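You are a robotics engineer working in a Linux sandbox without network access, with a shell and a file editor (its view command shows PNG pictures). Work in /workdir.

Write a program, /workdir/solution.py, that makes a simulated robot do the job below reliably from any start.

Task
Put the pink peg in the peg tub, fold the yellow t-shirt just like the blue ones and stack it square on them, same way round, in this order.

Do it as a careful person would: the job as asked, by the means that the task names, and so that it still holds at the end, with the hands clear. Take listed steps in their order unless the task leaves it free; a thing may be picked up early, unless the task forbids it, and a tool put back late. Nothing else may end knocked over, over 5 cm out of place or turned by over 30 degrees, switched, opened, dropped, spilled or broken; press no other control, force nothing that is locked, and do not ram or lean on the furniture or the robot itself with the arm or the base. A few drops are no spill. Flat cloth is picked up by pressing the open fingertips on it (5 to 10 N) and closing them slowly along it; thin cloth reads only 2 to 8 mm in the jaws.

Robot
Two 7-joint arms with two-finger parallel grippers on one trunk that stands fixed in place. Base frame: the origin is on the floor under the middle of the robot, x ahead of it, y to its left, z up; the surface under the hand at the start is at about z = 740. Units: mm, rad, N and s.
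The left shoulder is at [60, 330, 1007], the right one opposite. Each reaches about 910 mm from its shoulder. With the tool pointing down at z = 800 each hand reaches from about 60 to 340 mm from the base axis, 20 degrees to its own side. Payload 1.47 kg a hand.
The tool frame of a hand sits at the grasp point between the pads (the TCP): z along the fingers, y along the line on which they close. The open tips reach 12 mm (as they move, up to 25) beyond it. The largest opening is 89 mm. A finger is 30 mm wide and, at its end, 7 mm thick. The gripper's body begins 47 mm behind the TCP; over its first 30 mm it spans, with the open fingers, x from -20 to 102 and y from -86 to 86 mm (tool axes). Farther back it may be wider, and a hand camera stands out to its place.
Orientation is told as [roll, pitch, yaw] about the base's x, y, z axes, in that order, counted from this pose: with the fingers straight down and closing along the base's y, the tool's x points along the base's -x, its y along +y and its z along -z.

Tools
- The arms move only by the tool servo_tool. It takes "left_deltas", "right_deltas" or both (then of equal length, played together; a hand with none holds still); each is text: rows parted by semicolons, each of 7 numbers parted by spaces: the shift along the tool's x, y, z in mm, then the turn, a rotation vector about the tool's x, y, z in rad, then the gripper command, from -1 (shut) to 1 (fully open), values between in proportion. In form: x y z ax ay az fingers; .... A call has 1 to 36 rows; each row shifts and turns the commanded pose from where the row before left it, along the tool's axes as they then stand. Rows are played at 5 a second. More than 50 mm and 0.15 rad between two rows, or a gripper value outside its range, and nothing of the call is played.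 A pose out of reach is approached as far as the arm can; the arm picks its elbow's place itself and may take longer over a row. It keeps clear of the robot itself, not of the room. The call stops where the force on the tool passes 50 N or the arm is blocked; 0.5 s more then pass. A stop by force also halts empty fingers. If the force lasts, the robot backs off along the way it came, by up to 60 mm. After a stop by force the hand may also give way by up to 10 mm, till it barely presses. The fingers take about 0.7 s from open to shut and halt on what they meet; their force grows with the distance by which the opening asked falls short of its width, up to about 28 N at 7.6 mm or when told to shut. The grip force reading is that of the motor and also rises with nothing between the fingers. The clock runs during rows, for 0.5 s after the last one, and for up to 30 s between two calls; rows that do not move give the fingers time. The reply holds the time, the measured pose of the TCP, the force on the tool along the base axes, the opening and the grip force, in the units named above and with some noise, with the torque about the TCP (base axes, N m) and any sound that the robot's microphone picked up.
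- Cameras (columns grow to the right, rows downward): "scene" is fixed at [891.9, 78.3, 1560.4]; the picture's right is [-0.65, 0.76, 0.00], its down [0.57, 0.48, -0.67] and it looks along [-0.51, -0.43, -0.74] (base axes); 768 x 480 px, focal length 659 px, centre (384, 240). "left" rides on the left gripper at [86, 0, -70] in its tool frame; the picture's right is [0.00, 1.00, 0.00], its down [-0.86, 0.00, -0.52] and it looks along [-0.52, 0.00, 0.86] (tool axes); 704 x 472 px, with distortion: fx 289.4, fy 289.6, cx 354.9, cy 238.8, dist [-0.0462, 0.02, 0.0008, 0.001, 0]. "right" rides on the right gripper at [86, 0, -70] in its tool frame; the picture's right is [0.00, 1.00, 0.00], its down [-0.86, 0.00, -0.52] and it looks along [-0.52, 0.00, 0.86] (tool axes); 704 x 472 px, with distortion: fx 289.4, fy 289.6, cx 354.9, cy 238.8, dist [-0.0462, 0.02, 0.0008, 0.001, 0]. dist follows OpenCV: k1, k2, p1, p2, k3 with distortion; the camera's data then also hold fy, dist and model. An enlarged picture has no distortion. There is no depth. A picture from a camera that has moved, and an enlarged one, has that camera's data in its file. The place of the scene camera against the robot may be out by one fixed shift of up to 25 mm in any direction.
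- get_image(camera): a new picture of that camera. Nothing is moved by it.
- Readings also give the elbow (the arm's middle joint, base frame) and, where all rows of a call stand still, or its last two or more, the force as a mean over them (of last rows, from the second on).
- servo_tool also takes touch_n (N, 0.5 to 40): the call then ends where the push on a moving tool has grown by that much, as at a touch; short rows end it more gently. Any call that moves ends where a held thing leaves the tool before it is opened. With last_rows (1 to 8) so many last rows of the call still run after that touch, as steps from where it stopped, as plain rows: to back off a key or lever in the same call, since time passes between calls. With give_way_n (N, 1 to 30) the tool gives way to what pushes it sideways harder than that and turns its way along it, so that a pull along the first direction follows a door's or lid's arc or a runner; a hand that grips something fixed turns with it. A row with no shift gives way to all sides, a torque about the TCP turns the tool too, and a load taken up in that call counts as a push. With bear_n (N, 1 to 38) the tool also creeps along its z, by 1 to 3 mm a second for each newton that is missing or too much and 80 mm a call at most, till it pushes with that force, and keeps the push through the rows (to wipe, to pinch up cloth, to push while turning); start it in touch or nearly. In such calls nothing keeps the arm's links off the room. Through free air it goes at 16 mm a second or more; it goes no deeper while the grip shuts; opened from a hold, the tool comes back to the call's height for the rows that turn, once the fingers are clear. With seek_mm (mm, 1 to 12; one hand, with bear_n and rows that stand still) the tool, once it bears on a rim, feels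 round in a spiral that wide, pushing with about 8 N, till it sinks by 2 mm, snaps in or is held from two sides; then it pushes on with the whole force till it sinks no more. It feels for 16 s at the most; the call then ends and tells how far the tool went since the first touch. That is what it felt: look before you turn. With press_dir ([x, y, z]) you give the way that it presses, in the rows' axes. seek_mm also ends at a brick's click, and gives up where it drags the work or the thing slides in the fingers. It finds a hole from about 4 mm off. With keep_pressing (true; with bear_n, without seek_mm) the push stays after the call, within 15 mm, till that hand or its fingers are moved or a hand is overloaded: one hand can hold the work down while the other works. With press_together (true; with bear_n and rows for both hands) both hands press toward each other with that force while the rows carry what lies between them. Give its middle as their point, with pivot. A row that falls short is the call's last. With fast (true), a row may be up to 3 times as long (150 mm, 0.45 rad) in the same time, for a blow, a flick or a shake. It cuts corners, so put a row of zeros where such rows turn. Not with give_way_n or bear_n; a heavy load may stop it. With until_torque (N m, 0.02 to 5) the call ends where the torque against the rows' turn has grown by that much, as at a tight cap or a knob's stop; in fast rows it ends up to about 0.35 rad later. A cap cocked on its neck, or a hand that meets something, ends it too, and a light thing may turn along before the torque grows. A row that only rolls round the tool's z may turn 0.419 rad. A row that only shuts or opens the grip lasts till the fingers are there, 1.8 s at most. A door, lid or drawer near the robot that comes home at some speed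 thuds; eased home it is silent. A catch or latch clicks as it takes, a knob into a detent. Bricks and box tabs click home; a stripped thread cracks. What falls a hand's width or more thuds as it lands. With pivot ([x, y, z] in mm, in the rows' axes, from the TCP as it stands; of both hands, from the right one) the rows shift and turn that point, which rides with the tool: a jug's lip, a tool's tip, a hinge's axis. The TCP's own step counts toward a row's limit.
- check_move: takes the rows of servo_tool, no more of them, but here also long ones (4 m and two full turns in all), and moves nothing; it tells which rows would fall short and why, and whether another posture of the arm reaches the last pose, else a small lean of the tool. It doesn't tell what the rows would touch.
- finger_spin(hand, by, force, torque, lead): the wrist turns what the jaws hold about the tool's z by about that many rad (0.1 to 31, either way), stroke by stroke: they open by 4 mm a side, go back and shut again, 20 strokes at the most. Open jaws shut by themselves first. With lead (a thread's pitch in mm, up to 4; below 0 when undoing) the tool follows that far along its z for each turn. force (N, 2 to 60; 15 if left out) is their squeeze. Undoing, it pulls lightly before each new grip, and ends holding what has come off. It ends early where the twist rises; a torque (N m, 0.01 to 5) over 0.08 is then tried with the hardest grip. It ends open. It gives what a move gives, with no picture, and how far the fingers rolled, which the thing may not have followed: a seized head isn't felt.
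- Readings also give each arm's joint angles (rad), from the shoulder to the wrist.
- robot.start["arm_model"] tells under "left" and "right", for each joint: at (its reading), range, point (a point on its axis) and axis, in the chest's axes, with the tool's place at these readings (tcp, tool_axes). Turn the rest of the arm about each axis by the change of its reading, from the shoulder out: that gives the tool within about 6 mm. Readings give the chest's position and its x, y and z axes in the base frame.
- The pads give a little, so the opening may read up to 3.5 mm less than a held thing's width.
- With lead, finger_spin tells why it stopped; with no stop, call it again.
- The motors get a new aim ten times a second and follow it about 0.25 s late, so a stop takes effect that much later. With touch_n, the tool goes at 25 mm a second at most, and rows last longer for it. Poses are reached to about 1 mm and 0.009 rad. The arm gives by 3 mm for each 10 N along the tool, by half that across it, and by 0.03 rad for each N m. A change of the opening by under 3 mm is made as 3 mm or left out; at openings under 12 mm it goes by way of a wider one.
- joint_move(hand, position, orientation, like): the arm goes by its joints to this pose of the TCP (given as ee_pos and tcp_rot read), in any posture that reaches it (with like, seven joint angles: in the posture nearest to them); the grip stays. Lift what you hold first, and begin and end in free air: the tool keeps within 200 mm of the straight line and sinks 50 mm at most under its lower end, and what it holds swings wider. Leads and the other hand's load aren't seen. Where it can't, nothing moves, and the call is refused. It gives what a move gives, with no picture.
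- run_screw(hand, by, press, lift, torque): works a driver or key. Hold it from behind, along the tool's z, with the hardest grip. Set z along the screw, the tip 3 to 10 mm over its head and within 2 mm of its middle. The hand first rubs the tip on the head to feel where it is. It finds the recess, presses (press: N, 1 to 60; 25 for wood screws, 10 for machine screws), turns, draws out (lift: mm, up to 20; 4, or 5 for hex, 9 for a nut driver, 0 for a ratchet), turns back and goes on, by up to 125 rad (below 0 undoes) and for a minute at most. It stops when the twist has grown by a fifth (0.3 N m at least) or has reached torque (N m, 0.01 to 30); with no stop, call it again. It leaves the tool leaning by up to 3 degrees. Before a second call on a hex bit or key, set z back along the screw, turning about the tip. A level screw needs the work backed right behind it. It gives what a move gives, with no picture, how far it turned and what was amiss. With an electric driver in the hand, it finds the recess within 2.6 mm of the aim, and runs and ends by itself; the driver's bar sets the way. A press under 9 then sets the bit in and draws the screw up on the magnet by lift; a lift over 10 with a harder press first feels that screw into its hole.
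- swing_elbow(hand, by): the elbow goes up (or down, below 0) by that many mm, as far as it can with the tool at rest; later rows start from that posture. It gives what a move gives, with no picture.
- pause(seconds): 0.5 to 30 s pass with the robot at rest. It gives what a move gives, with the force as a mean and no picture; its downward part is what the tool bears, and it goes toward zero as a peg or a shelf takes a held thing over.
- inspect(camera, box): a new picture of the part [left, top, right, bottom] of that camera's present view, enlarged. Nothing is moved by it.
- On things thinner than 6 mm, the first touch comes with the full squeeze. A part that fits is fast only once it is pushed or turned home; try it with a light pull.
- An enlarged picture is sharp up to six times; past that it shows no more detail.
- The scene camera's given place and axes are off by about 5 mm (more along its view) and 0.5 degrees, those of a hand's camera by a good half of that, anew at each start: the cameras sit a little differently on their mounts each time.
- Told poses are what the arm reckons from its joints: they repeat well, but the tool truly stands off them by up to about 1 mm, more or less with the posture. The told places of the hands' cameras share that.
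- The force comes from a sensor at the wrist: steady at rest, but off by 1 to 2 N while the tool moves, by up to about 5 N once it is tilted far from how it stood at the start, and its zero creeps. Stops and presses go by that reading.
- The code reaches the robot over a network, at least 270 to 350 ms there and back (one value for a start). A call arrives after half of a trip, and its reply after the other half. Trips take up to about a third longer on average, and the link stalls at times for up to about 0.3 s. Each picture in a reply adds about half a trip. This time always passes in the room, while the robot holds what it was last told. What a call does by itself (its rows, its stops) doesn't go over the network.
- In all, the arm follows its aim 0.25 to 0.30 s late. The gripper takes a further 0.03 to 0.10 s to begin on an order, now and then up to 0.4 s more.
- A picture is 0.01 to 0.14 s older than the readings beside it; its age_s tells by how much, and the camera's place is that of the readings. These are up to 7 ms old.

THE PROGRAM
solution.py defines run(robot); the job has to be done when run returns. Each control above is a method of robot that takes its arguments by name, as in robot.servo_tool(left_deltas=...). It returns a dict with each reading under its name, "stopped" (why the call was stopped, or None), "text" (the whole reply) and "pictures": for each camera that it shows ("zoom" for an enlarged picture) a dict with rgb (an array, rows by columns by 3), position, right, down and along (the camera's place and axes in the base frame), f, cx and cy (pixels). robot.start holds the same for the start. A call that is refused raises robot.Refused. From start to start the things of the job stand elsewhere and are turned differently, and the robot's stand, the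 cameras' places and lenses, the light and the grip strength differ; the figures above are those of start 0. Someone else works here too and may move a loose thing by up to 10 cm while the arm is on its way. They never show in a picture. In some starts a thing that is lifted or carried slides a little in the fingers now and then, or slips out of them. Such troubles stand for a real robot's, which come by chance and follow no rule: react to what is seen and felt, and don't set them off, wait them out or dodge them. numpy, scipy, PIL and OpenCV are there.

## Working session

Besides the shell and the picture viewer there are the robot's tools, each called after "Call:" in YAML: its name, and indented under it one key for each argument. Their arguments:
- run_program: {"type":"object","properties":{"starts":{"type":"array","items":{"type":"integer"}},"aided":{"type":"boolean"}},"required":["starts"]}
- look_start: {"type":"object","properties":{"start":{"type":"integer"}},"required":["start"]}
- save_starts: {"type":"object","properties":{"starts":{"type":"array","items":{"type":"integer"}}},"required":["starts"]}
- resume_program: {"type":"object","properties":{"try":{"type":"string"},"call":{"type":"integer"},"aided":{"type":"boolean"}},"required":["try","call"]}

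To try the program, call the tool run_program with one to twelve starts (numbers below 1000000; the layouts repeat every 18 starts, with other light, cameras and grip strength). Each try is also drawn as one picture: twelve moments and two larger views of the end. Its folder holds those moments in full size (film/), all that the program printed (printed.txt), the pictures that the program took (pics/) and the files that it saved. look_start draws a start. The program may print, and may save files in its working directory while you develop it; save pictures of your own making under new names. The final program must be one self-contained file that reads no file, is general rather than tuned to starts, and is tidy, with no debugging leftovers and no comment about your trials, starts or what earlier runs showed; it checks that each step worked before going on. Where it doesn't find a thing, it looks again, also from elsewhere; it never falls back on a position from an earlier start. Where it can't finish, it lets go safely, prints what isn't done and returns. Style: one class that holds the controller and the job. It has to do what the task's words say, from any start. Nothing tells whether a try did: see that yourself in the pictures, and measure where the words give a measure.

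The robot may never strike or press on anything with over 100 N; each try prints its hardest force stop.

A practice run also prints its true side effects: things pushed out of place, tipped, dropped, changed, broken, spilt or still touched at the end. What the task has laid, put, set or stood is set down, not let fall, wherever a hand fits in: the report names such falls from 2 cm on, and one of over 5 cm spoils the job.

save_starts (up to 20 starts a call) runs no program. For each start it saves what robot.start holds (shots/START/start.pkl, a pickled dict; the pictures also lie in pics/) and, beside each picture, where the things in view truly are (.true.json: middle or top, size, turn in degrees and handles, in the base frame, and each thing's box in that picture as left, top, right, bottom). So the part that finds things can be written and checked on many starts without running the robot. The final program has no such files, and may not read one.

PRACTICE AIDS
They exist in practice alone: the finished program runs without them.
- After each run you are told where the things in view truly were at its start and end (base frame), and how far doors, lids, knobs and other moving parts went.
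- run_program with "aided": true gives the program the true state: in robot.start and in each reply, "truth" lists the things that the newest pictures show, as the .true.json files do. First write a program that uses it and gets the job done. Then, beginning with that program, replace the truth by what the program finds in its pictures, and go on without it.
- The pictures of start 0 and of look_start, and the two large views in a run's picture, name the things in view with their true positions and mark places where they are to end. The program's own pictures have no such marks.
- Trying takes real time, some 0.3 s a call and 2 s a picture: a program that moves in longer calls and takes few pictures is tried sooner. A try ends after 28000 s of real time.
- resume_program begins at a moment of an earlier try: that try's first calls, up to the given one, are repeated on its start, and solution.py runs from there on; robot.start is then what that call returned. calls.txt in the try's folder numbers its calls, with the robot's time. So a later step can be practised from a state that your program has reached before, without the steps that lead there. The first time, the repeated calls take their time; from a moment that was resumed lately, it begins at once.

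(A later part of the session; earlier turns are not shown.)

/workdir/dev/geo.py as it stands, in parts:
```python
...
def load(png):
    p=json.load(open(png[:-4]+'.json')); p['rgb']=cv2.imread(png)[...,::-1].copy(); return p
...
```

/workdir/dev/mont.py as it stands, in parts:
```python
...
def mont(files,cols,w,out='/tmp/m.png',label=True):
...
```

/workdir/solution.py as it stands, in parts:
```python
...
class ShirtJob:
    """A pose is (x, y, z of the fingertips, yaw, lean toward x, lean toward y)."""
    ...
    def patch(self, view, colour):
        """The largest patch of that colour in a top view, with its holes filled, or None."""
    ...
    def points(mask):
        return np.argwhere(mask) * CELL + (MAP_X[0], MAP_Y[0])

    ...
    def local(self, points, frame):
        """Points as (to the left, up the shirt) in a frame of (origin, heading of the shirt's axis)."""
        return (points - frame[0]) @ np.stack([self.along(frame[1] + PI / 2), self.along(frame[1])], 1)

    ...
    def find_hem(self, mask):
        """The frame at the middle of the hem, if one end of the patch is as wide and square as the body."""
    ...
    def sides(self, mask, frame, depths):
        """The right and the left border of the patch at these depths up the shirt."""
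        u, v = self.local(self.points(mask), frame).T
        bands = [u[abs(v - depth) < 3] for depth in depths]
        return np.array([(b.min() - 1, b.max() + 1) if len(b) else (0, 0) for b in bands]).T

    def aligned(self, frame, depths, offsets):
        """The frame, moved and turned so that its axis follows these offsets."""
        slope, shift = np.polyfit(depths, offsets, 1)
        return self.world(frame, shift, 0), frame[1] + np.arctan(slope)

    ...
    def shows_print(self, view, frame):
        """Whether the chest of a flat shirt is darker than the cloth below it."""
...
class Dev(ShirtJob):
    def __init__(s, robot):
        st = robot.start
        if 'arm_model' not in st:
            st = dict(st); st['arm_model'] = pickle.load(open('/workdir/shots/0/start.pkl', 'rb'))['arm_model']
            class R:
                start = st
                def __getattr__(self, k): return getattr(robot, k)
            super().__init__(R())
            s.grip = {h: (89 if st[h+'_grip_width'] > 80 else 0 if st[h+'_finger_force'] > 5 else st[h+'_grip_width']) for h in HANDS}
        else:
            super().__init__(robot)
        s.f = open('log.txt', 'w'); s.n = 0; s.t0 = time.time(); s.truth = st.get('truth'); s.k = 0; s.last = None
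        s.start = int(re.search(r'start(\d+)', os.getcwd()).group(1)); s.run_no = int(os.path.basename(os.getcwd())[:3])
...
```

View /tmp/m1.png

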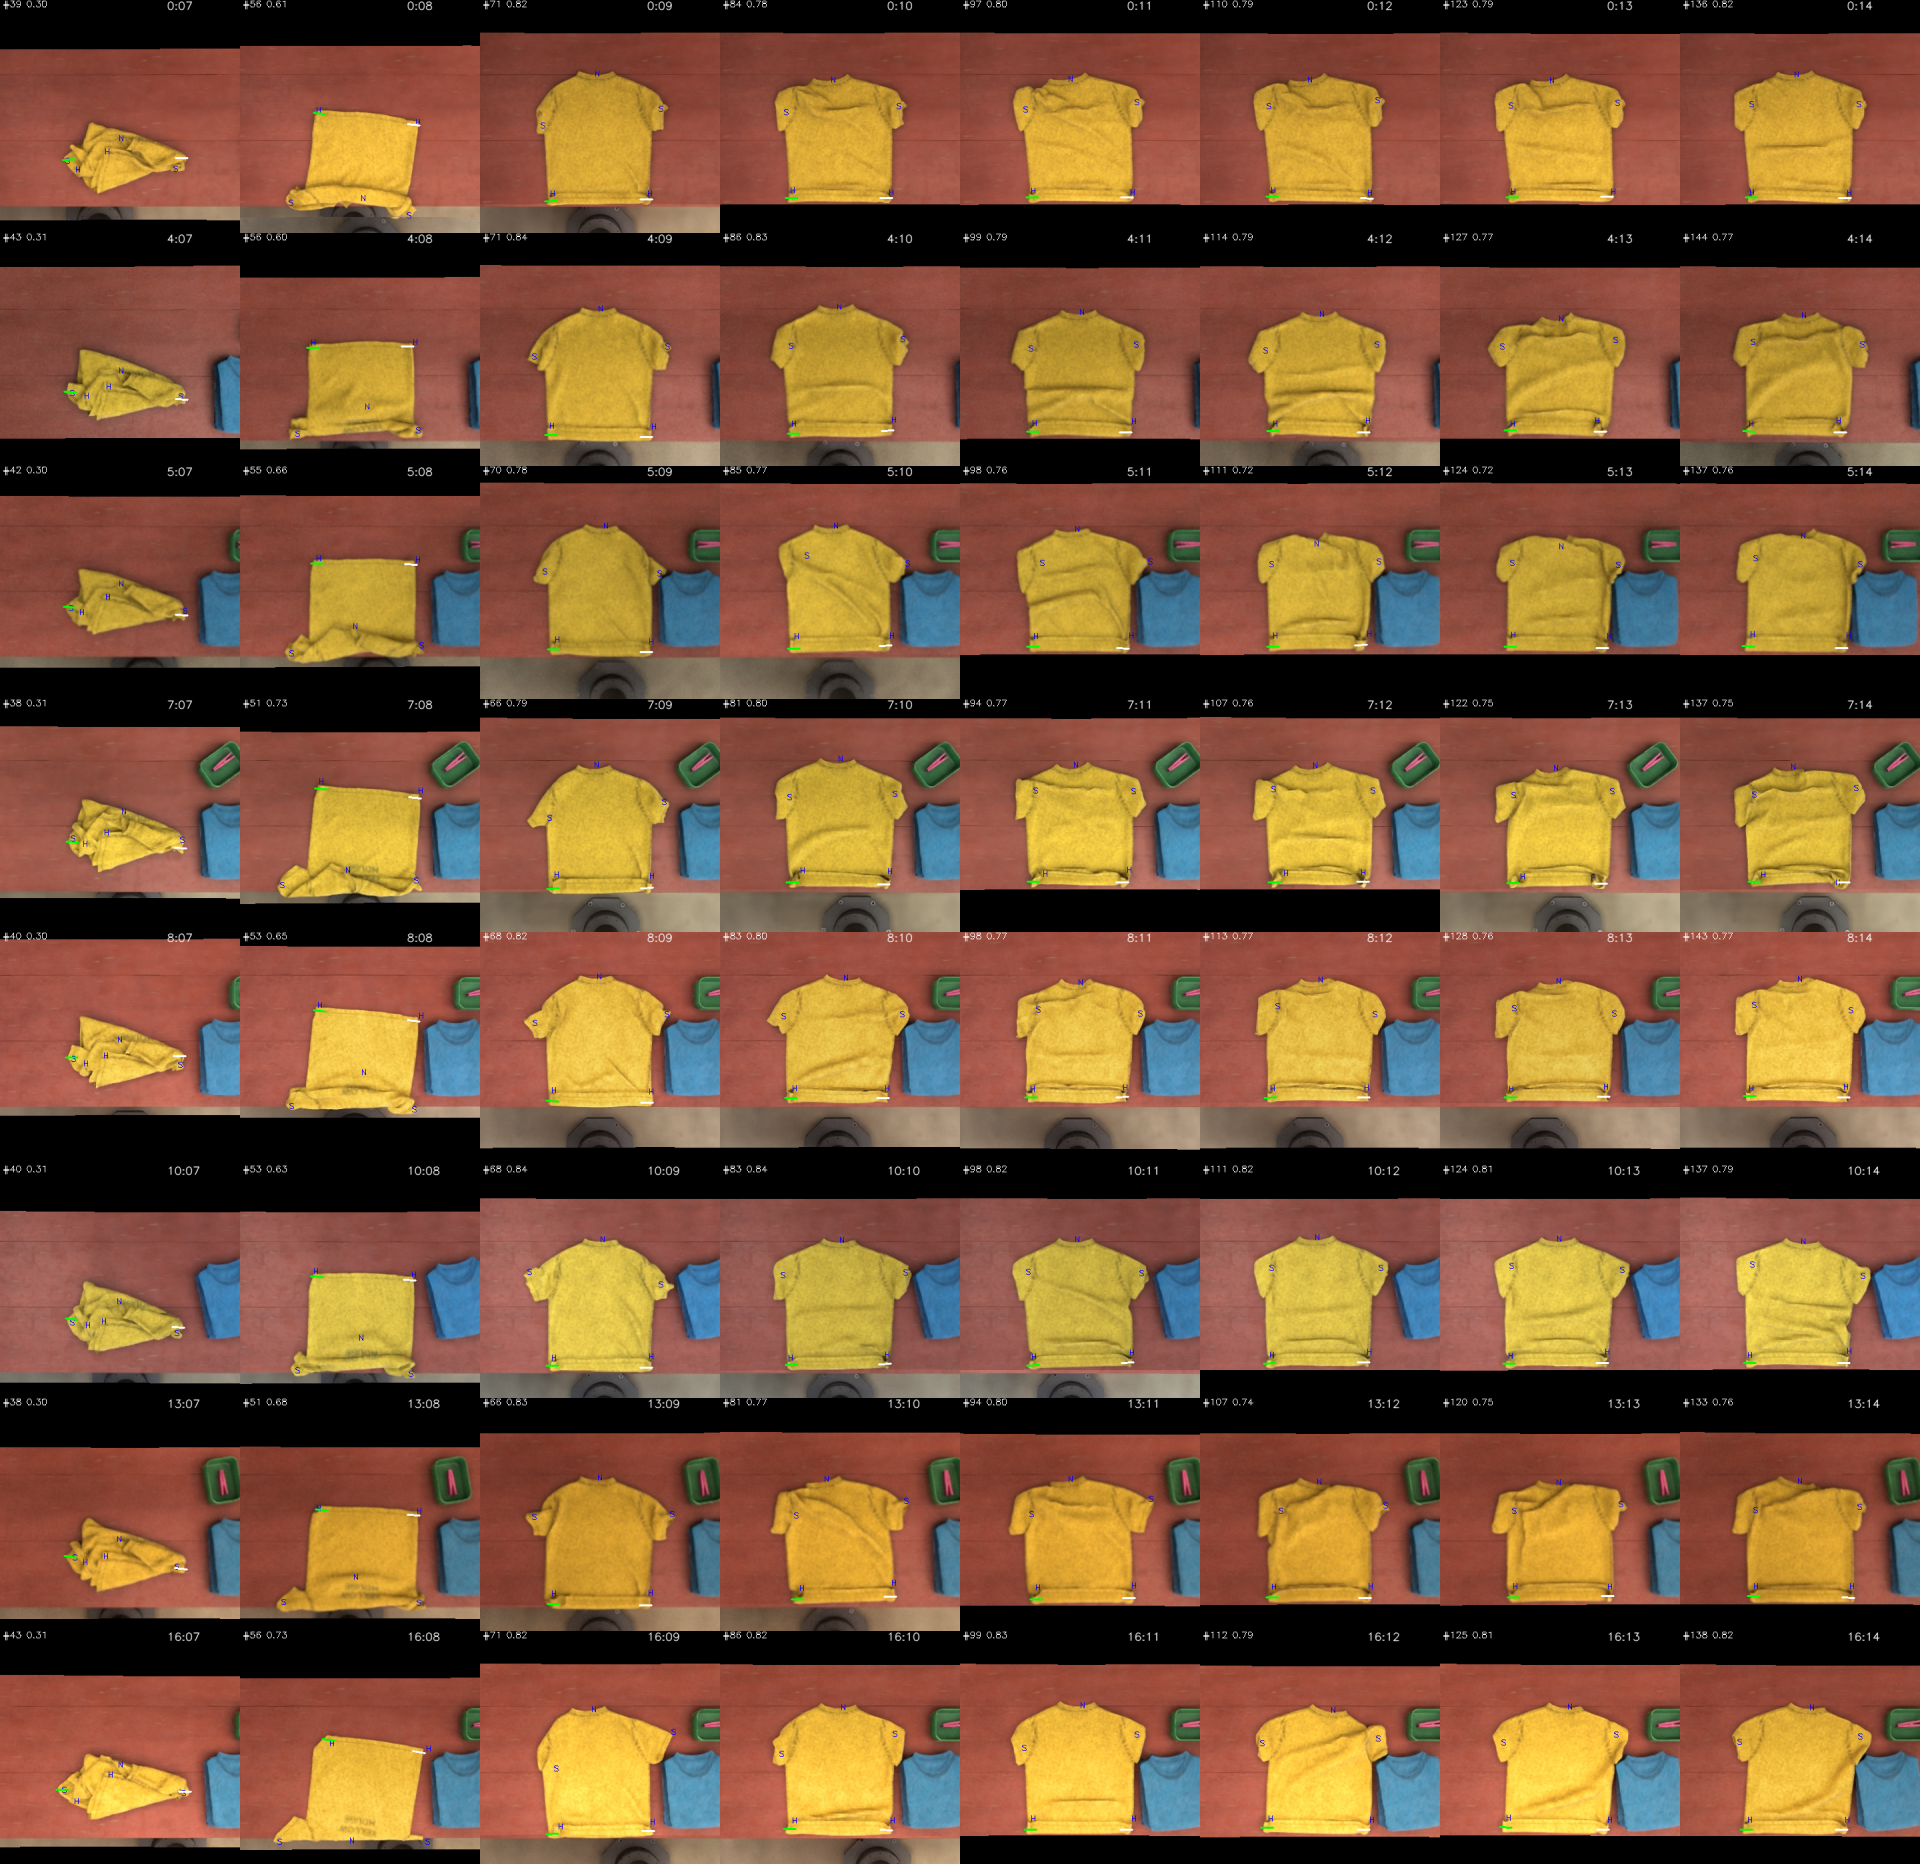

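View /tmp/m.png

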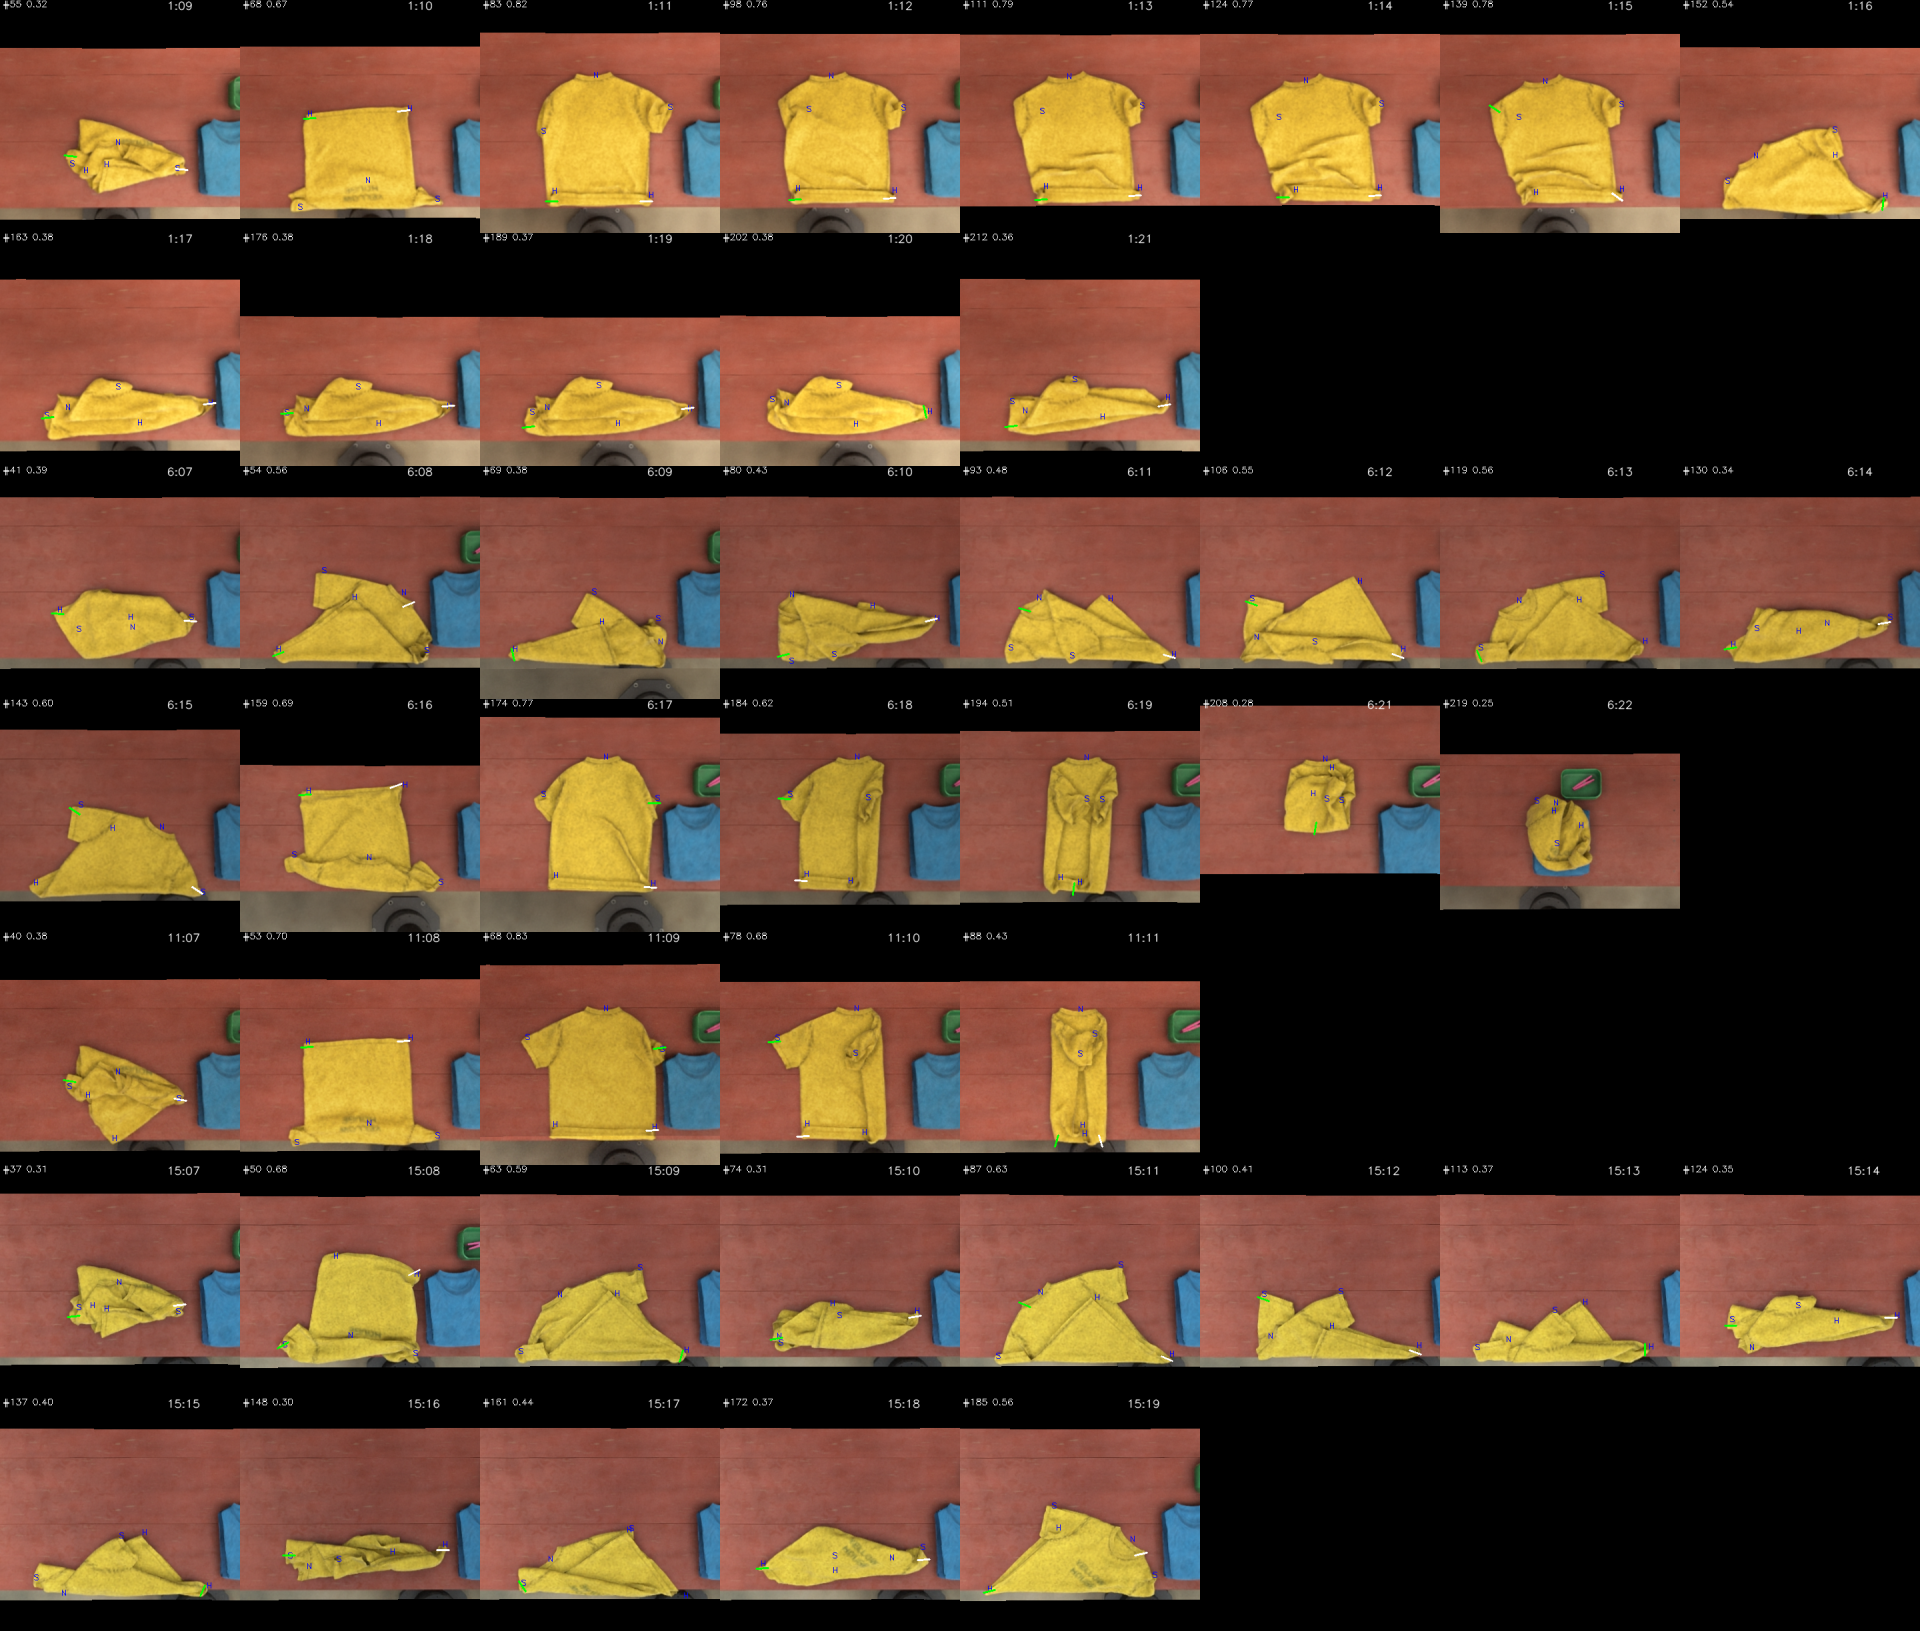

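```bash
cd /workdir; python3 - <<'E'
import cv2,sys
sys.path.insert(0,'dev'); from mont import mont
fs=['0/v09','4/v09','5/v09','7/v09','13/v09','16/v09','11/v09','11/v11','6/v19','6/v21']
mont([cv2.resize(cv2.imread(f'runs/013_start{f}_yellow.png')[70:340,70:290],None,fx=2,fy=2,interpolation=cv2.INTER_CUBIC) for f in fs],5,390)
E
cat > /tmp/t.py <<'E'
import sys,pickle,time,numpy as np,cv2,glob,json
sys.path.insert(0,'/workdir')
import solution as S
class R: start=pickle.load(open(f'/workdir/shots/0/start.pkl','rb'))
j=S.ShirtJob(R)
for f in ['0/v09','4/v09','5/v09','7/v09','8/v09','10/v09','13/v09','16/v09','11/v09','6/v17','1/v11','15/v08']:
    d=pickle.load(open(f'runs/013_start{f}.pkl','rb')); view=cv2.imdecode(d['view'],1); mask=j.patch(view,'yellow')
    hem=j.find_hem(mask)
    if not hem: print(f,None); continue
    depths=np.arange(30,221,10); r,l=j.sides(mask,hem,depths); fr=j.aligned(hem,depths,(l+r)/2); u,v=j.local(j.points(mask),fr).T; L=v[abs(u)<70].max()
    print(f,d['edge'],fr[0].round(),round(fr[1],2),'w',np.median(l-r).round(),'L',L.round(),j.sides(mask,fr,L-np.array([150,110,70])).round().tolist(),j.shows_print(view,fr),d['truth']['top_z'])
E
python3 /tmp/t.py; sed -n 8,32p runs/013_start1/log.txt | cut -c1-250; grep -n -B3 -A3 '50 N\|passed' runs/013_start1/log.txt | cut -c1-300; tail -8 runs/013_start11/log.txt | cut -c1-250;  grep -B2 TROUBLE runs/013_start4/log.txt | cut -c1-350
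```

```text
0/v09 336.0 [346.   4.] -0.01 w 314.0 L 399.0 [[-194.0, -208.0, -180.0], [184.0, 184.0, 156.0]] True 776.0
4/v09 332.0 [333.  -1.] 0.0 w 314.0 L 401.0 [[-213.0, -213.0, -177.0], [211.0, 193.0, 163.0]] True 770.0
5/v09 384.0 [387.  85.] 0.06 w 315.0 L 399.0 [[-208.0, -168.0, -134.0], [193.0, 172.0, 150.0]] False 770.0
7/v09 378.0 [374.  43.] 0.02 w 312.0 L 388.0 [[-206.0, -203.0, -170.0], [207.0, 180.0, 151.0]] True 772.0
8/v09 432.0 [433.  -3.] 0.05 w 313.0 L 396.0 [[-206.0, -202.0, -173.0], [203.0, 201.0, 153.0]] False 775.0
10/v09 334.0 [338.  26.] 0.02 w 312.0 L 401.0 [[-228.0, -198.0, -151.0], [208.0, 224.0, 165.0]] False 775.0
13/v09 330.0 [321.  19.] -0.09 w 316.0 L 401.0 [[-191.0, -209.0, -176.0], [229.0, 188.0, 168.0]] False 770.0
16/v09 334.0 [337. 250.] 0.05 w 316.0 L 394.0 [[-207.0, -227.0, -195.0], [175.0, 169.0, 141.0]] True 766.0
11/v09 332.0 [332. 133.] 0.06 w 322.0 L 404.0 [[-198.0, -170.0, -141.0], [205.0, 226.0, 200.0]] False 778.0
6/v17 382.0 [380. 202.] -0.04 w 305.0 L 411.0 [[-164.0, -144.0, -124.0], [205.0, 168.0, 138.0]] False 775.0
1/v11 334.0 [340.  10.] 0.01 w 316.0 L 402.0 [[-214.0, -228.0, -183.0], [178.0, 168.0, 145.0]] True 770.0
15/v08 None
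#7 joint 11/15 [510 462 990] f[-0.2 -0.2  0. ] w88.8 j[ 0.  -0.  -0.3 -0.3] [ 517 -145 1205] f[-0.2 -0.2  0. ] w88.8 j[ 0.4 -0.1  0.   0.5] 
  FOUND v03_pink.png [ 570. -141.] area 1048 edge 338.0
#9 joint 16/19 [510 462 990] f[-0.3 -0.5  0.1] w88.8 j[ 0.  -0.  -0.3 -0.3] [ 570 -143  933] f[-0.1  0.1 -0.1] w88.8 j[ 0.2  0.3  0.1 -1.5] 
#10 servo 17/21 [510 462 990] f[-0.2 -0.4  0.2] w88.8 j[ 0.  -0.  -0.3 -0.3] [ 570 -144  853] f[ 0.  -0.1 -0.1] w60.0 j[ 0.2  0.3  0.1 -1.5] 
#12 servo 19/22 [510 462 990] f[-0.3 -0.3  0.1] w88.8 j[ 0.  -0.  -0.3 -0.3] [ 570 -149  853] f[-0.2  0.2  0. ] w60.0 j[ 0.2  0.3  0.1 -1.5] 
#14 servo 21/24 [510 462 990] f[-0.2 -0.3  0.2] w88.8 j[ 0.  -0.  -0.3 -0.3] [ 570 -149  773] f[ 0.   0.4 -0.3] w42.8 j[ 0.2  0.5  0.1 -1.5] 
#15 servo 23/26 [510 462 990] f[-0.2 -0.2  0.2] w88.8 j[ 0.  -0.  -0.3 -0.3] [ 571 -150  743] f[ 0.1  0.2 -0.1] w42.8 j[ 0.2  0.5  0.1 -1.5] 
#16 servo 25/28 [510 462 990] f[-0.1 -0.2  0.2] w88.8 j[ 0.  -0.  -0.3 -0.3] [ 571 -150  743] f[ 0.   0.1 -0.1] w0.0 j[ 0.2  0.5  0.1 -1.5] 
#17 servo 26/30 [510 462 990] f[-0.5 -0.5 -0.3] w88.8 j[ 0.  -0.  -0.3 -0.3] [ 570 -149  908] f[ 0.   0.  -0.7] w0.0 j[ 0.2  0.3  0.2 -1.5] 
  TROUBLE the peg is not in the hand
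#18 servo 28/32 [510 462 990] f[-0.3 -0.5 -0.3] w88.8 j[ 0.  -0.  -0.3 -0.3] [ 571 -149 1077] f[ 0.3  0.  -0.6] w36.0 j[ 0.2  0.2  0.2 -1.5] 
#19 joint 30/35 [510 462 990] f[-0.1 -0.5  0.1] w88.8 j[ 0.  -0.  -0.3 -0.3] [ 613 -399 1206] f[-0.1 -0.1 -0.1] w36.0 j[-0.1  0.1 -0.  -0.1] 
#20 servo 31/36 [510 462 990] f[-0.2 -0.5  0.1] w88.8 j[ 0.  -0.  -0.3 -0.3] [ 613 -399 1205] f[-0.1  0.  -0.1] w88.8 j[-0.1  0.1 -0.  -0.1] 
  FOUND v04_green.png [ 664. -391.] area 11392 edge 338.0
#22 joint 33/39 [510 462 990] f[ 0.  -0.5  0.1] w88.8 j[ 0.  -0.  -0.3 -0.3] [ 420 -117 1205] f[ 0.  -0.1  0. ] w88.8 j[ 0.6 -0.3  0.1  0.6] 
  FOUND v05_pink.png [ 475. -115.] area 1004 edge 330.0
#24 joint 38/43 [510 462 990] f[-0.2 -0.4  0. ] w88.8 j[ 0.  -0.  -0.3 -0.3] [ 474 -116  933] f[ 0.   0.  -0.1] w88.8 j[ 0.5  0.  -0.1 -1.3] 
#25 servo 39/44 [510 462 990] f[-0.1 -0.5 -0.2] w88.8 j[ 0.  -0.  -0.3 -0.3] [ 475 -115  854] f[-0.1  0.2  0.3] w60.0 j[ 0.5  0.1 -0.1 -1.3] 
#27 servo 41/45 [510 462 990] f[-0.1 -0.5  0. ] w88.8 j[ 0.  -0.  -0.3 -0.3] [ 475 -123  852] f[-0.1  0.  -0.1] w60.0 j[ 0.5  0.1 -0.1 -1.4] 
#29 servo 43/47 [510 462 990] f[ 0.2 -0.2  0. ] w88.8 j[ 0.  -0.  -0.3 -0.3] [ 475 -122  774] f[ 0.   0.1 -0.1] w42.8 j[ 0.5  0.3 -0.1 -1.4] 
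#30 servo 44/50 [510 462 990] f[-0.1 -0.3 -0.1] w88.8 j[ 0.  -0.  -0.3 -0.3] [ 474 -123  744] f[0.2 0.  0.1] w42.8 j[ 0.5  0.3  0.  -1.4] 
#31 servo 46/51 [510 462 990] f[-0.2 -0.4 -0.1] w88.8 j[ 0.  -0.  -0.3 -0.3] [ 473 -123  743] f[ 0.1  0.1 -0.1] w15.5 j[ 0.5  0.3  0.  -1.4] 
#32 servo 48/54 [510 462 990] f[-0.3 -0.3 -0.5] w88.8 j[ 0.  -0.  -0.3 -0.3] [ 475 -121  907] f[-0.2  0.1 -0.4] w15.5 j[ 0.4  0.   0.  -1.4] 
#33 servo 54/60 [510 462 990] f[-0.2 -0.2  0.1] w88.8 j[ 0.  -0.  -0.3 -0.3] [ 670 -399  913] f[-0.5 -0.1 -0.2] w15.2 j[ 0.2  0.6 -0.5  1.3] 
#35 servo 58/62 [510 462 990] f[-0.3 -0.2 -0.2] w88.8 j[ 0.  -0.  -0.3 -0.3] [ 670 -399  799] f[-0.1  0.1 -0.4] w15.2 j[ 0.2  0.7 -0.4  1.3] 
177-  FOUND v17_yellow.png [424.  41.] area 57652 edge 334.0
178-  PINCH {'left': [402.67, 255.43, 743.0, 3.23, 0.0, 0.0], 'right': [445.07, -231.33, 743.0, 3.23, 0.0, 0.0]}
179-#164 joint 1388/396 [511 461 990] f[-0.5 -0.4 -0.1] w88.8 j[ 0.1 -0.  -0.4 -0.3] [ 510 -460  990] f[0.  0.4 0.7] w36.0 j[-0.2 -0.  -0.1 -0.3] 
180:#165 servo 1393/399 [401 254 781] f[-0.2 -0.6 -0.1] w35.5 j[ 0.3 -0.1 -0.   0.3] [ 445 -230  781] f[0.5 0.4 0.6] w36.0 j[0.  0.1 0.2 0.2] ['stops so far: 1, the hardest at 50 N', 'stopped in row 10 (right hand): the force on the tool passed its limit at 50 N (the readings are from after the stop
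181:#166 servo 1397/400 [402 254 780] f[-0.2 -0.1  0.1] w35.5 j[ 0.3 -0.1 -0.   0.3] [ 445 -230  781] f[0.  0.4 1.4] w36.0 j[0.  0.1 0.2 0.2] ['stops so far: 1, the hardest at 50 N', 'stopped in row 2 (right hand): touch']
182:#167 servo 1421/405 [403 252 745] f[-0.4 -1.8  7.5] w2.5 j[ 0.3  0.  -0.   0.3] [ 445 -230  774] f[-0.8  1.4  1.9] w0.0 j[0.  0.1 0.2 0.2] ['stops so far: 1, the hardest at 50 N']
183:#168 servo 1441/407 [400 254 800] f[-0.1 -0.3 -0.1] w2.5 j[ 0.2 -0.1 -0.   0.3] [ 444 -233  833] f[-0.2  0.2  0.4] w0.0 j[ 0.  -0.1  0.2  0.2] ['stops so far: 1, the hardest at 50 N']
184-  TROUBLE the cloth is not in the hand
185:#169 servo 1449/408 [414 254 800] f[-0.5 -0.5 -0.4] w2.5 j[ 0.2 -0.1 -0.   0.3] [ 444 -233  833] f[0.1 0.3 0.5] w0.0 j[ 0.  -0.1  0.2  0.2] ['stops so far: 1, the hardest at 50 N']
186:#170 servo 1471/411 [415 254 750] f[-0.6  0.   1.4] w2.5 j[ 0.2  0.1 -0.   0.3] [ 444 -233  833] f[0.1 0.3 0.5] w0.0 j[ 0.  -0.1  0.2  0.2] ['stops so far: 1, the hardest at 50 N']
187:#171 servo 1482/413 [413 255 918] f[-0.1 -0.4 -0.2] w35.5 j[ 0.2 -0.3 -0.   0.3] [ 445 -232  833] f[0.4 0.3 0.3] w0.0 j[ 0.  -0.1  0.2  0.2] ['stops so far: 1, the hardest at 50 N']
188:#172 servo 1483/415 [414 254 919] f[-0.1 -0.2 -0.1] w35.5 j[ 0.2 -0.3 -0.   0.3] [ 446 -232 1003] f[0.1 0.3 0.1] w36.0 j[ 0.  -0.3  0.2  0.1] ['stops so far: 1, the hardest at 50 N']
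189:#173 joint 1484/417 [414 255 919] f[ 0.  -0.3 -0.1] w35.5 j[ 0.2 -0.3 -0.   0.3] [ 510 -461  990] f[0.1 0.3 0.4] w36.0 j[-0.2 -0.  -0.1 -0.3] ['stops so far: 1, the hardest at 50 N']
190:#174 joint 1486/419 [ 369   41 1204] f[ 0.  -0.5 -0.5] w35.5 j[ 0.9 -0.3  0.   0.9] [ 510 -460  990] f[0.1 0.3 0.3] w36.0 j[-0.2 -0.  -0.1 -0.3] ['stops so far: 1, the hardest at 50 N']
191:#175 servo 1488/421 [ 370   41 1204] f[ 0.  -0.4 -0.4] w88.8 j[ 0.9 -0.3  0.   0.9] [ 511 -460  990] f[0.2 0.3 0.4] w36.0 j[-0.2 -0.  -0.1 -0.3] ['stops so far: 1, the hardest at 50 N']
192-  truth [[432.0, -207.0, 765.0], [380.0, 5.0, 742.0], [411.0, 279.0, 749.0], [490.0, 66.0, 753.0]] [423.0, 222.0, 758.0] 0.38 784.0
193-  FOUND v18_yellow.png [424.  56.] area 57608 edge 334.0
194-  PINCH {'left': [416.56, 271.34, 743.0, 3.18, 0.0, 0.0], 'right': [437.48, -213.25, 743.0, 3.18, 0.0, 0.0]}
195:#177 joint 1491/424 [510 462 990] f[-0.2 -0.6  0.4] w88.8 j[-0.1 -0.  -0.2 -0.3] [ 510 -460  990] f[0.1 0.4 0.6] w36.0 j[-0.2 -0.  -0.1 -0.3] ['stops so far: 1, the hardest at 50 N']
196:#178 servo 1495/427 [418 271 768] f[ 0.1 -0.2 -0.1] w36.0 j[ 0.  -0.   0.1  0.2] [ 438 -212  771] f[0.4 1.7 3. ] w36.0 j[0.1 0.1 0.2 0.3] ['stops so far: 1, the hardest at 50 N']
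197:#179 servo 1503/428 [417 271 766] f[-0.4 -0.6 -0.5] w36.0 j[0.  0.  0.1 0.2] [ 438 -213  769] f[-1.   0.3  4.9] w36.0 j[0.1 0.1 0.2 0.3] ['stops so far: 1, the hardest at 50 N', 'stopped in row 2 (right hand): touch']
198:#180 servo 1527/432 [420 270 745] f[-0.3 -2.   6.8] w3.2 j[0.  0.1 0.1 0.2] [ 439 -214  768] f[-0.6 -1.9  7.1] w0.0 j[0.1 0.1 0.2 0.3] ['stops so far: 1, the hardest at 50 N']
199:#181 servo 1541/434 [418 271 800] f[-0.3 -0.6 -0.5] w3.2 j[ 0.1 -0.1  0.1  0.2] [ 439 -216  826] f[0.3 0.4 0.4] w0.0 j[ 0.1 -0.1  0.2  0.2] ['stops so far: 1, the hardest at 50 N']
200-  TROUBLE the cloth is not in the hand
201:#182 servo 1548/435 [418 271 800] f[-0.3 -0.8 -0.3] w3.2 j[ 0.1 -0.1  0.1  0.2] [ 439 -216  826] f[0.3 0.3 0.3] w0.0 j[ 0.1 -0.1  0.2  0.2] ['stops so far: 1, the hardest at 50 N']
202:#183 servo 1568/438 [418 271 749] f[-0.2 -0.1  0.7] w3.2 j[0.  0.1 0.1 0.2] [ 439 -216  826] f[0.2 0.5 0.4] w0.0 j[ 0.1 -0.1  0.2  0.2] ['stops so far: 1, the hardest at 50 N']
203:#184 servo 1581/440 [417 272 918] f[-0.4  0.  -0.6] w36.0 j[ 0.1 -0.3  0.1  0.2] [ 439 -215  826] f[0.4 0.5 0.3] w0.0 j[ 0.1 -0.1  0.2  0.2] ['stops so far: 1, the hardest at 50 N']
204:#185 servo 1583/442 [418 272 919] f[ 0.1 -0.2 -0.3] w36.0 j[ 0.1 -0.3  0.1  0.2] [ 438 -215  994] f[ 0.3  0.4 -0.1] w36.0 j[ 0.1 -0.3  0.2  0.2] ['stops so far: 1, the hardest at 50 N']
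205:#186 joint 1585/444 [418 272 919] f[-0.1 -0.2 -0.5] w36.0 j[ 0.1 -0.3  0.1  0.2] [ 510 -460  991] f[0.1 0.3 0.4] w36.0 j[-0.2 -0.  -0.1 -0.3] ['stops so far: 1, the hardest at 50 N']
206:#187 joint 1586/446 [ 370   55 1205] f[ 0.1  0.2 -0.3] w36.0 j[ 0.8 -0.3  0.   0.8] [ 510 -460  991] f[0.1 0.3 0.7] w36.0 j[-0.2 -0.  -0.1 -0.3] ['stops so far: 1, the hardest at 50 N']
207:#188 servo 1588/448 [ 370   56 1205] f[ 0.   0.  -0.2] w88.8 j[ 0.8 -0.3  0.   0.8] [ 510 -460  991] f[0.1 0.2 0.7] w36.0 j[-0.2 -0.  -0.1 -0.3] ['stops so far: 1, the hardest at 50 N']
208-  truth [[424.0, -191.0, 762.0], [379.0, 26.0, 742.0], [413.0, 282.0, 748.0], [494.0, 82.0, 753.0]] [427.0, 237.0, 765.0] 0.37 784.0
209-  FOUND v19_yellow.png [424.  73.] area 57300 edge 334.0
210-  PINCH {'left': [375.91, 284.42, 743.0, 3.25, 0.0, 0.0], 'right': [430.05, -193.15, 743.0, 3.25, 0.0, 0.0]}
211:#190 joint 1591/452 [511 461 991] f[0.  0.1 0. ] w88.8 j[-0.2 -0.  -0.1 -0.3] [ 510 -460  991] f[0.  0.2 0.7] w36.0 j[-0.2 -0.  -0.1 -0.3] ['stops so far: 1, the hardest at 50 N']
212:#191 servo 1599/456 [375 287 767] f[-0.5  0.3 -0.3] w35.5 j[-0.1 -0.1  0.3  0.2] [ 432 -192  768] f[-0.2  1.9  3.1] w35.5 j[0.  0.1 0.3 0.3] ['stops so far: 1, the hardest at 50 N']
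213:#192 servo 1607/457 [375 286 765] f[-0.1 -0.2  0.2] w35.5 j[-0.1 -0.1  0.3  0.2] [ 432 -193  767] f[0.  0.3 0.8] w36.0 j[0.  0.1 0.3 0.3] ['stops so far: 1, the hardest at 50 N', 'stopped in row 2 (right hand): touch']
214:#193 servo 1632/460 [377 286 745] f[ 0.5 -0.9  6. ] w3.2 j[-0.1 -0.   0.3  0.2] [ 432 -193  752] f[0.1 0.2 0.7] w0.0 j[0.  0.1 0.3 0.3] ['stops so far: 1, the hardest at 50 N']
215:#194 servo 1660/462 [376 286 802] f[-0.6 -0.4 -0.2] w3.2 j[-0.1 -0.3  0.3  0.2] [ 432 -196  811] f[-0.2  0.5  0.7] w0.0 j[ 0.  -0.   0.3  0.2] ['stops so far: 1, the hardest at 50 N']
216-  TROUBLE the cloth is not in the hand
217:#195 servo 1687/464 [413 286 802] f[-0.6 -0.4 -0.2] w3.2 j[-0.1 -0.1  0.3  0.2] [ 432 -195  812] f[0.  0.4 0.7] w0.0 j[ 0.  -0.   0.3  0.2] ['stops so far: 1, the hardest at 50 N']
218:#196 servo 1731/467 [414 286 748] f[-0.5 -0.4  0.5] w3.2 j[-0.1  0.   0.3  0.3] [ 432 -195  812] f[-0.1  0.3  0.7] w0.0 j[ 0.  -0.   0.3  0.2] ['stops so far: 1, the hardest at 50 N']
219:#197 servo 1747/470 [414 286 917] f[-0.2 -0.1 -0.1] w36.0 j[-0.1 -0.4  0.2  0.1] [ 432 -195  812] f[-0.1  0.3  0.6] w0.0 j[ 0.  -0.   0.3  0.2] ['stops so far: 1, the hardest at 50 N']
220:#198 servo 1749/473 [415 286 917] f[-0.5 -0.2  0. ] w36.0 j[-0.1 -0.4  0.2  0.2] [ 432 -196  982] f[0.  0.5 1. ] w36.0 j[ 0.  -0.3  0.3  0.2] ['stops so far: 1, the hardest at 50 N']
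221:#199 joint 1751/475 [415 286 917] f[-0.5 -0.4  0. ] w36.0 j[-0.1 -0.4  0.2  0.2] [ 510 -460  990] f[0.2 0.5 0.5] w36.0 j[-0.2 -0.  -0.  -0.3] ['stops so far: 1, the hardest at 50 N']
222:#200 joint 1753/477 [ 370   73 1205] f[ 0.3  0.2 -0.7] w36.0 j[ 0.8 -0.3  0.   0.8] [ 510 -461  990] f[0.1 0.2 0.5] w36.0 j[-0.2 -0.  -0.  -0.3] ['stops so far: 1, the hardest at 50 N']
223:#201 servo 1754/479 [ 370   73 1204] f[ 0.1 -0.2 -0.2] w88.8 j[ 0.8 -0.3  0.   0.8] [ 510 -461  990] f[0.  0.2 0.5] w36.0 j[-0.2 -0.  -0.  -0.3] ['stops so far: 1, the hardest at 50 N']
224-  truth [[416.0, -185.0, 749.0], [377.0, 38.0, 742.0], [452.0, 287.0, 741.0], [494.0, 88.0, 752.0]] [442.0, 246.0, 760.0] 0.38 784.0
225-  FOUND v20_yellow.png [427.  79.] area 56280 edge 334.0
226-  PINCH {'left': [421.05, -179.34, 743.0, 1.8, 0.0, -0.0]}
227:#203 joint 1758/482 [511 461 990] f[-0.3 -0.2 -0.3] w88.8 j[-0.2 -0.  -0.1 -0.3] [ 510 -461  990] f[-0.1  0.3  0.7] w36.0 j[-0.2 -0.  -0.  -0.3] ['stops so far: 1, the hardest at 50 N']
228:#204 servo 1762/488 [ 420 -178  770] f[-0.3 -0.4  0. ] w35.5 j[ 0.6  0.8  0.5 -0.2] [ 510 -461  990] f[-0.1  0.4  0.6] w36.0 j[-0.2 -0.  -0.  -0.3] ['stops so far: 1, the hardest at 50 N']
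229:#205 servo 1773/490 [ 421 -180  743] f[-0.4 -0.2  1.4] w36.0 j[ 0.6  0.8  0.5 -0.1] [ 510 -461  990] f[-0.1  0.3  0.7] w36.0 j[-0.2 -0.  -0.  -0.3] ['stops so far: 1, the hardest at 50 N', 'stopped in row 7 (left hand): touch']
230:#206 servo 1792/493 [ 420 -182  743] f[-1.6 -0.7  7. ] w3.5 j[ 0.6  0.8  0.5 -0.1] [ 510 -461  990] f[-0.1  0.3  0.7] w36.0 j[-0.2 -0.  -0.  -0.3] ['stops so far: 1, the hardest at 50 N']
231:#207 servo 1804/494 [ 420 -179  817] f[ 0.   0.1 -0.7] w3.5 j[ 0.6  0.7  0.5 -0.2] [ 510 -461  990] f[0.  0.4 0.7] w36.0 j[-0.2 -0.  -0.  -0.3] ['stops so far: 1, the hardest at 50 N']
232:#208 servo 1874/502 [ 454 -178  751] f[-0.1  0.3  0.7] w3.5 j[0.7 0.8 0.3 1.1] [ 510 -461  990] f[0.1 0.3 0.6] w36.0 j[-0.2 -0.  -0.  -0.3] ['stops so far: 1, the hardest at 50 N']
233:#209 servo 1885/504 [ 454 -176  920] f[-0.2 -0.1 -0.8] w35.5 j[0.7 0.7 0.4 1. ] [ 510 -461  990] f[0.1 0.3 0.5] w36.0 j[-0.2 -0.  -0.  -0.3] ['stops so far: 1, the hardest at 50 N']
234:#210 joint 1886/506 [ 480    1 1207] f[-0.5 -0.5  0. ] w35.5 j[0.7 0.1 0.  0.7] [ 510 -460  990] f[0.1 0.4 0.5] w36.0 j[-0.2 -0.  -0.  -0.3] ['stops so far: 1, the hardest at 50 N']
235:#211 servo 1887/508 [ 480    0 1205] f[-0.2  0.  -0.2] w88.8 j[0.7 0.1 0.  0.7] [ 510 -461  990] f[0.  0.4 0.5] w36.0 j[-0.2 -0.  -0.  -0.3] ['stops so far: 1, the hardest at 50 N']
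236-  truth [[458.0, -190.0, 760.0], [400.0, 5.0, 741.0], [446.0, 275.0, 742.0], [511.0, 88.0, 751.0]] [417.0, 238.0, 766.0] 0.36 778.0
237-  FOUND v21_yellow.png [435.  67.] area 53404 edge 334.0
238-  PINCH {'left': [376.55, 270.77, 743.0, 3.28, 0.0, 0.0], 'right': [440.28, -189.11, 743.0, 3.28, 0.0, 0.0]}
239:#213 joint 1891/511 [510 462 990] f[ 0.  -0.2 -0.1] w88.8 j[ 0.1 -0.  -0.4 -0.3] [ 510 -461  990] f[0.1 0.5 0.7] w36.0 j[-0.2 -0.  -0.  -0.3] ['stops so far: 1, the hardest at 50 N']
240:#214 servo 1901/515 [378 272 767] f[-0.3 -0.2 -0.1] w35.5 j[ 0.3 -0.1 -0.1  0.3] [ 441 -191  768] f[0.1 0.6 0.6] w36.0 j[0.  0.1 0.3 0.3] ['stops so far: 1, the hardest at 50 N']
241:#215 servo 1912/517 [377 272 757] f[-0.1 -0.2  0.2] w35.5 j[ 0.3 -0.1 -0.1  0.3] [ 440 -190  758] f[-0.1  0.4  0.5] w36.0 j[0.1 0.2 0.3 0.3] ['stops so far: 1, the hardest at 50 N', 'stopped in row 4 (right hand): touch']
242:#216 servo 1933/520 [380 270 745] f[ 0.3 -1.6  6.5] w2.5 j[ 0.3 -0.  -0.1  0.3] [ 440 -190  747] f[0.  0.4 0.9] w0.0 j[0.1 0.2 0.3 0.3] ['stops so far: 1, the hardest at 50 N']
243:#217 servo 1942/521 [377 272 801] f[-0.4 -0.5 -0.4] w2.5 j[ 0.3 -0.2 -0.1  0.3] [ 440 -190  806] f[-0.2  0.4  0. ] w0.0 j[0.  0.  0.3 0.2] ['stops so far: 1, the hardest at 50 N']
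244-  TROUBLE the cloth is not in the hand
245:#218 servo 1949/522 [414 272 802] f[-0.5 -0.7  0. ] w2.5 j[ 0.2 -0.1 -0.1  0.3] [ 440 -191  807] f[0.1 0.5 0.6] w0.0 j[0.  0.  0.3 0.2] ['stops so far: 1, the hardest at 50 N']
246:#219 servo 1971/525 [414 271 749] f[-0.1 -0.3  0.7] w2.5 j[ 0.2  0.1 -0.1  0.3] [ 440 -191  807] f[0.3 0.6 0.5] w0.0 j[0.  0.  0.3 0.2] ['stops so far: 1, the hardest at 50 N']
247:#220 servo 1984/527 [414 272 919] f[-0.2 -0.1  0.5] w35.5 j[ 0.2 -0.3 -0.1  0.3] [ 440 -190  807] f[0.1 0.6 0.5] w0.0 j[0.  0.  0.3 0.2] ['stops so far: 1, the hardest at 50 N']
248:#221 servo 1986/529 [415 272 918] f[-0.3 -0.1  0.2] w35.5 j[ 0.2 -0.3 -0.1  0.3] [ 440 -191  976] f[0.3 0.4 0. ] w36.0 j[ 0.1 -0.3  0.3  0.2] ['stops so far: 1, the hardest at 50 N']
249-FLAT 221 None
#91 servo 804/222 [331 202 749] f[-0.1  0.4  1.8] w36.0 j[-0.2 -0.2  0.7  1.5] [331  71 749] f[ 0.3 -0.5  2.7] w36.3 j[0.3 0.5 0.7 2.6] ['stopped in row 6 (right hand): touch']
#92 servo 829/225 [332 202 746] f[-0.4  0.2  7.5] w0.0 j[-0.3 -0.1  0.8  1.5] [332  71 748] f[1.3 0.1 7.3] w3.3 j[0.3 0.5 0.7 2.6] 
#93 servo 864/229 [669 200 758] f[-0.3  0.1 -0.2] w0.0 j[-0.2  0.8  0.5  1.7] [669  68 760] f[-0.3  0.   1.4] w2.7 j[0.4 1.1 0.5 2. ] 
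  TROUBLE the cloth is not in the hand
#94 servo 883/231 [669 201 759] f[ 0.2  0.4 -0.6] w0.0 j[-0.2  0.8  0.5  1.7] [582  69 758] f[ 0.6 -0.3  1.4] w2.7 j[0.3 0.9 0.6 2.2] 
#95 servo 899/232 [669 201 759] f[ 0.1  0.3 -0.3] w0.0 j[-0.2  0.8  0.5  1.7] [583  69 756] f[0.6 0.  2.4] w2.7 j[0.3 0.9 0.6 2.2] ['stopped in row 3 (right hand): touch']
#96 servo 918/235 [670 200 927] f[-0.4  0.2 -0.6] w36.0 j[-0.1  0.6  0.5  1.6] [582  69 755] f[1.1 0.1 2.6] w2.7 j[0.3 0.9 0.6 2.2] 
#97 servo 937/237 [669 200 929] f[-0.2  0.  -0.3] w36.0 j[-0.1  0.6  0.5  1.6] [582  69 926] f[0.2 0.  0.3] w36.0 j[0.3 0.8 0.6 2.1] 
#38 servo 185/81 [ 460 -250  751] f[0.2 0.2 0.5] w3.2 j[0.9 1.1 0.2 1. ] [ 510 -462  990] f[-0.2 -0.3 -0.3] w88.8 j[-0.4 -0.   0.1 -0.3] 
#39 servo 201/84 [ 459 -249  900] f[ 0.1 -0.4 -0.6] w35.2 j[0.9 1.1 0.1 1. ] [ 510 -462  990] f[-0.1 -0.2 -0.4] w88.8 j[-0.4 -0.   0.1 -0.3] ['left hand out of reach, approached as far as the arm can: row 5 (row 5: the arm is stretched; short by 19.0 mm and 0.0 rad)']
  TROUBLE a move fell short (None)
```

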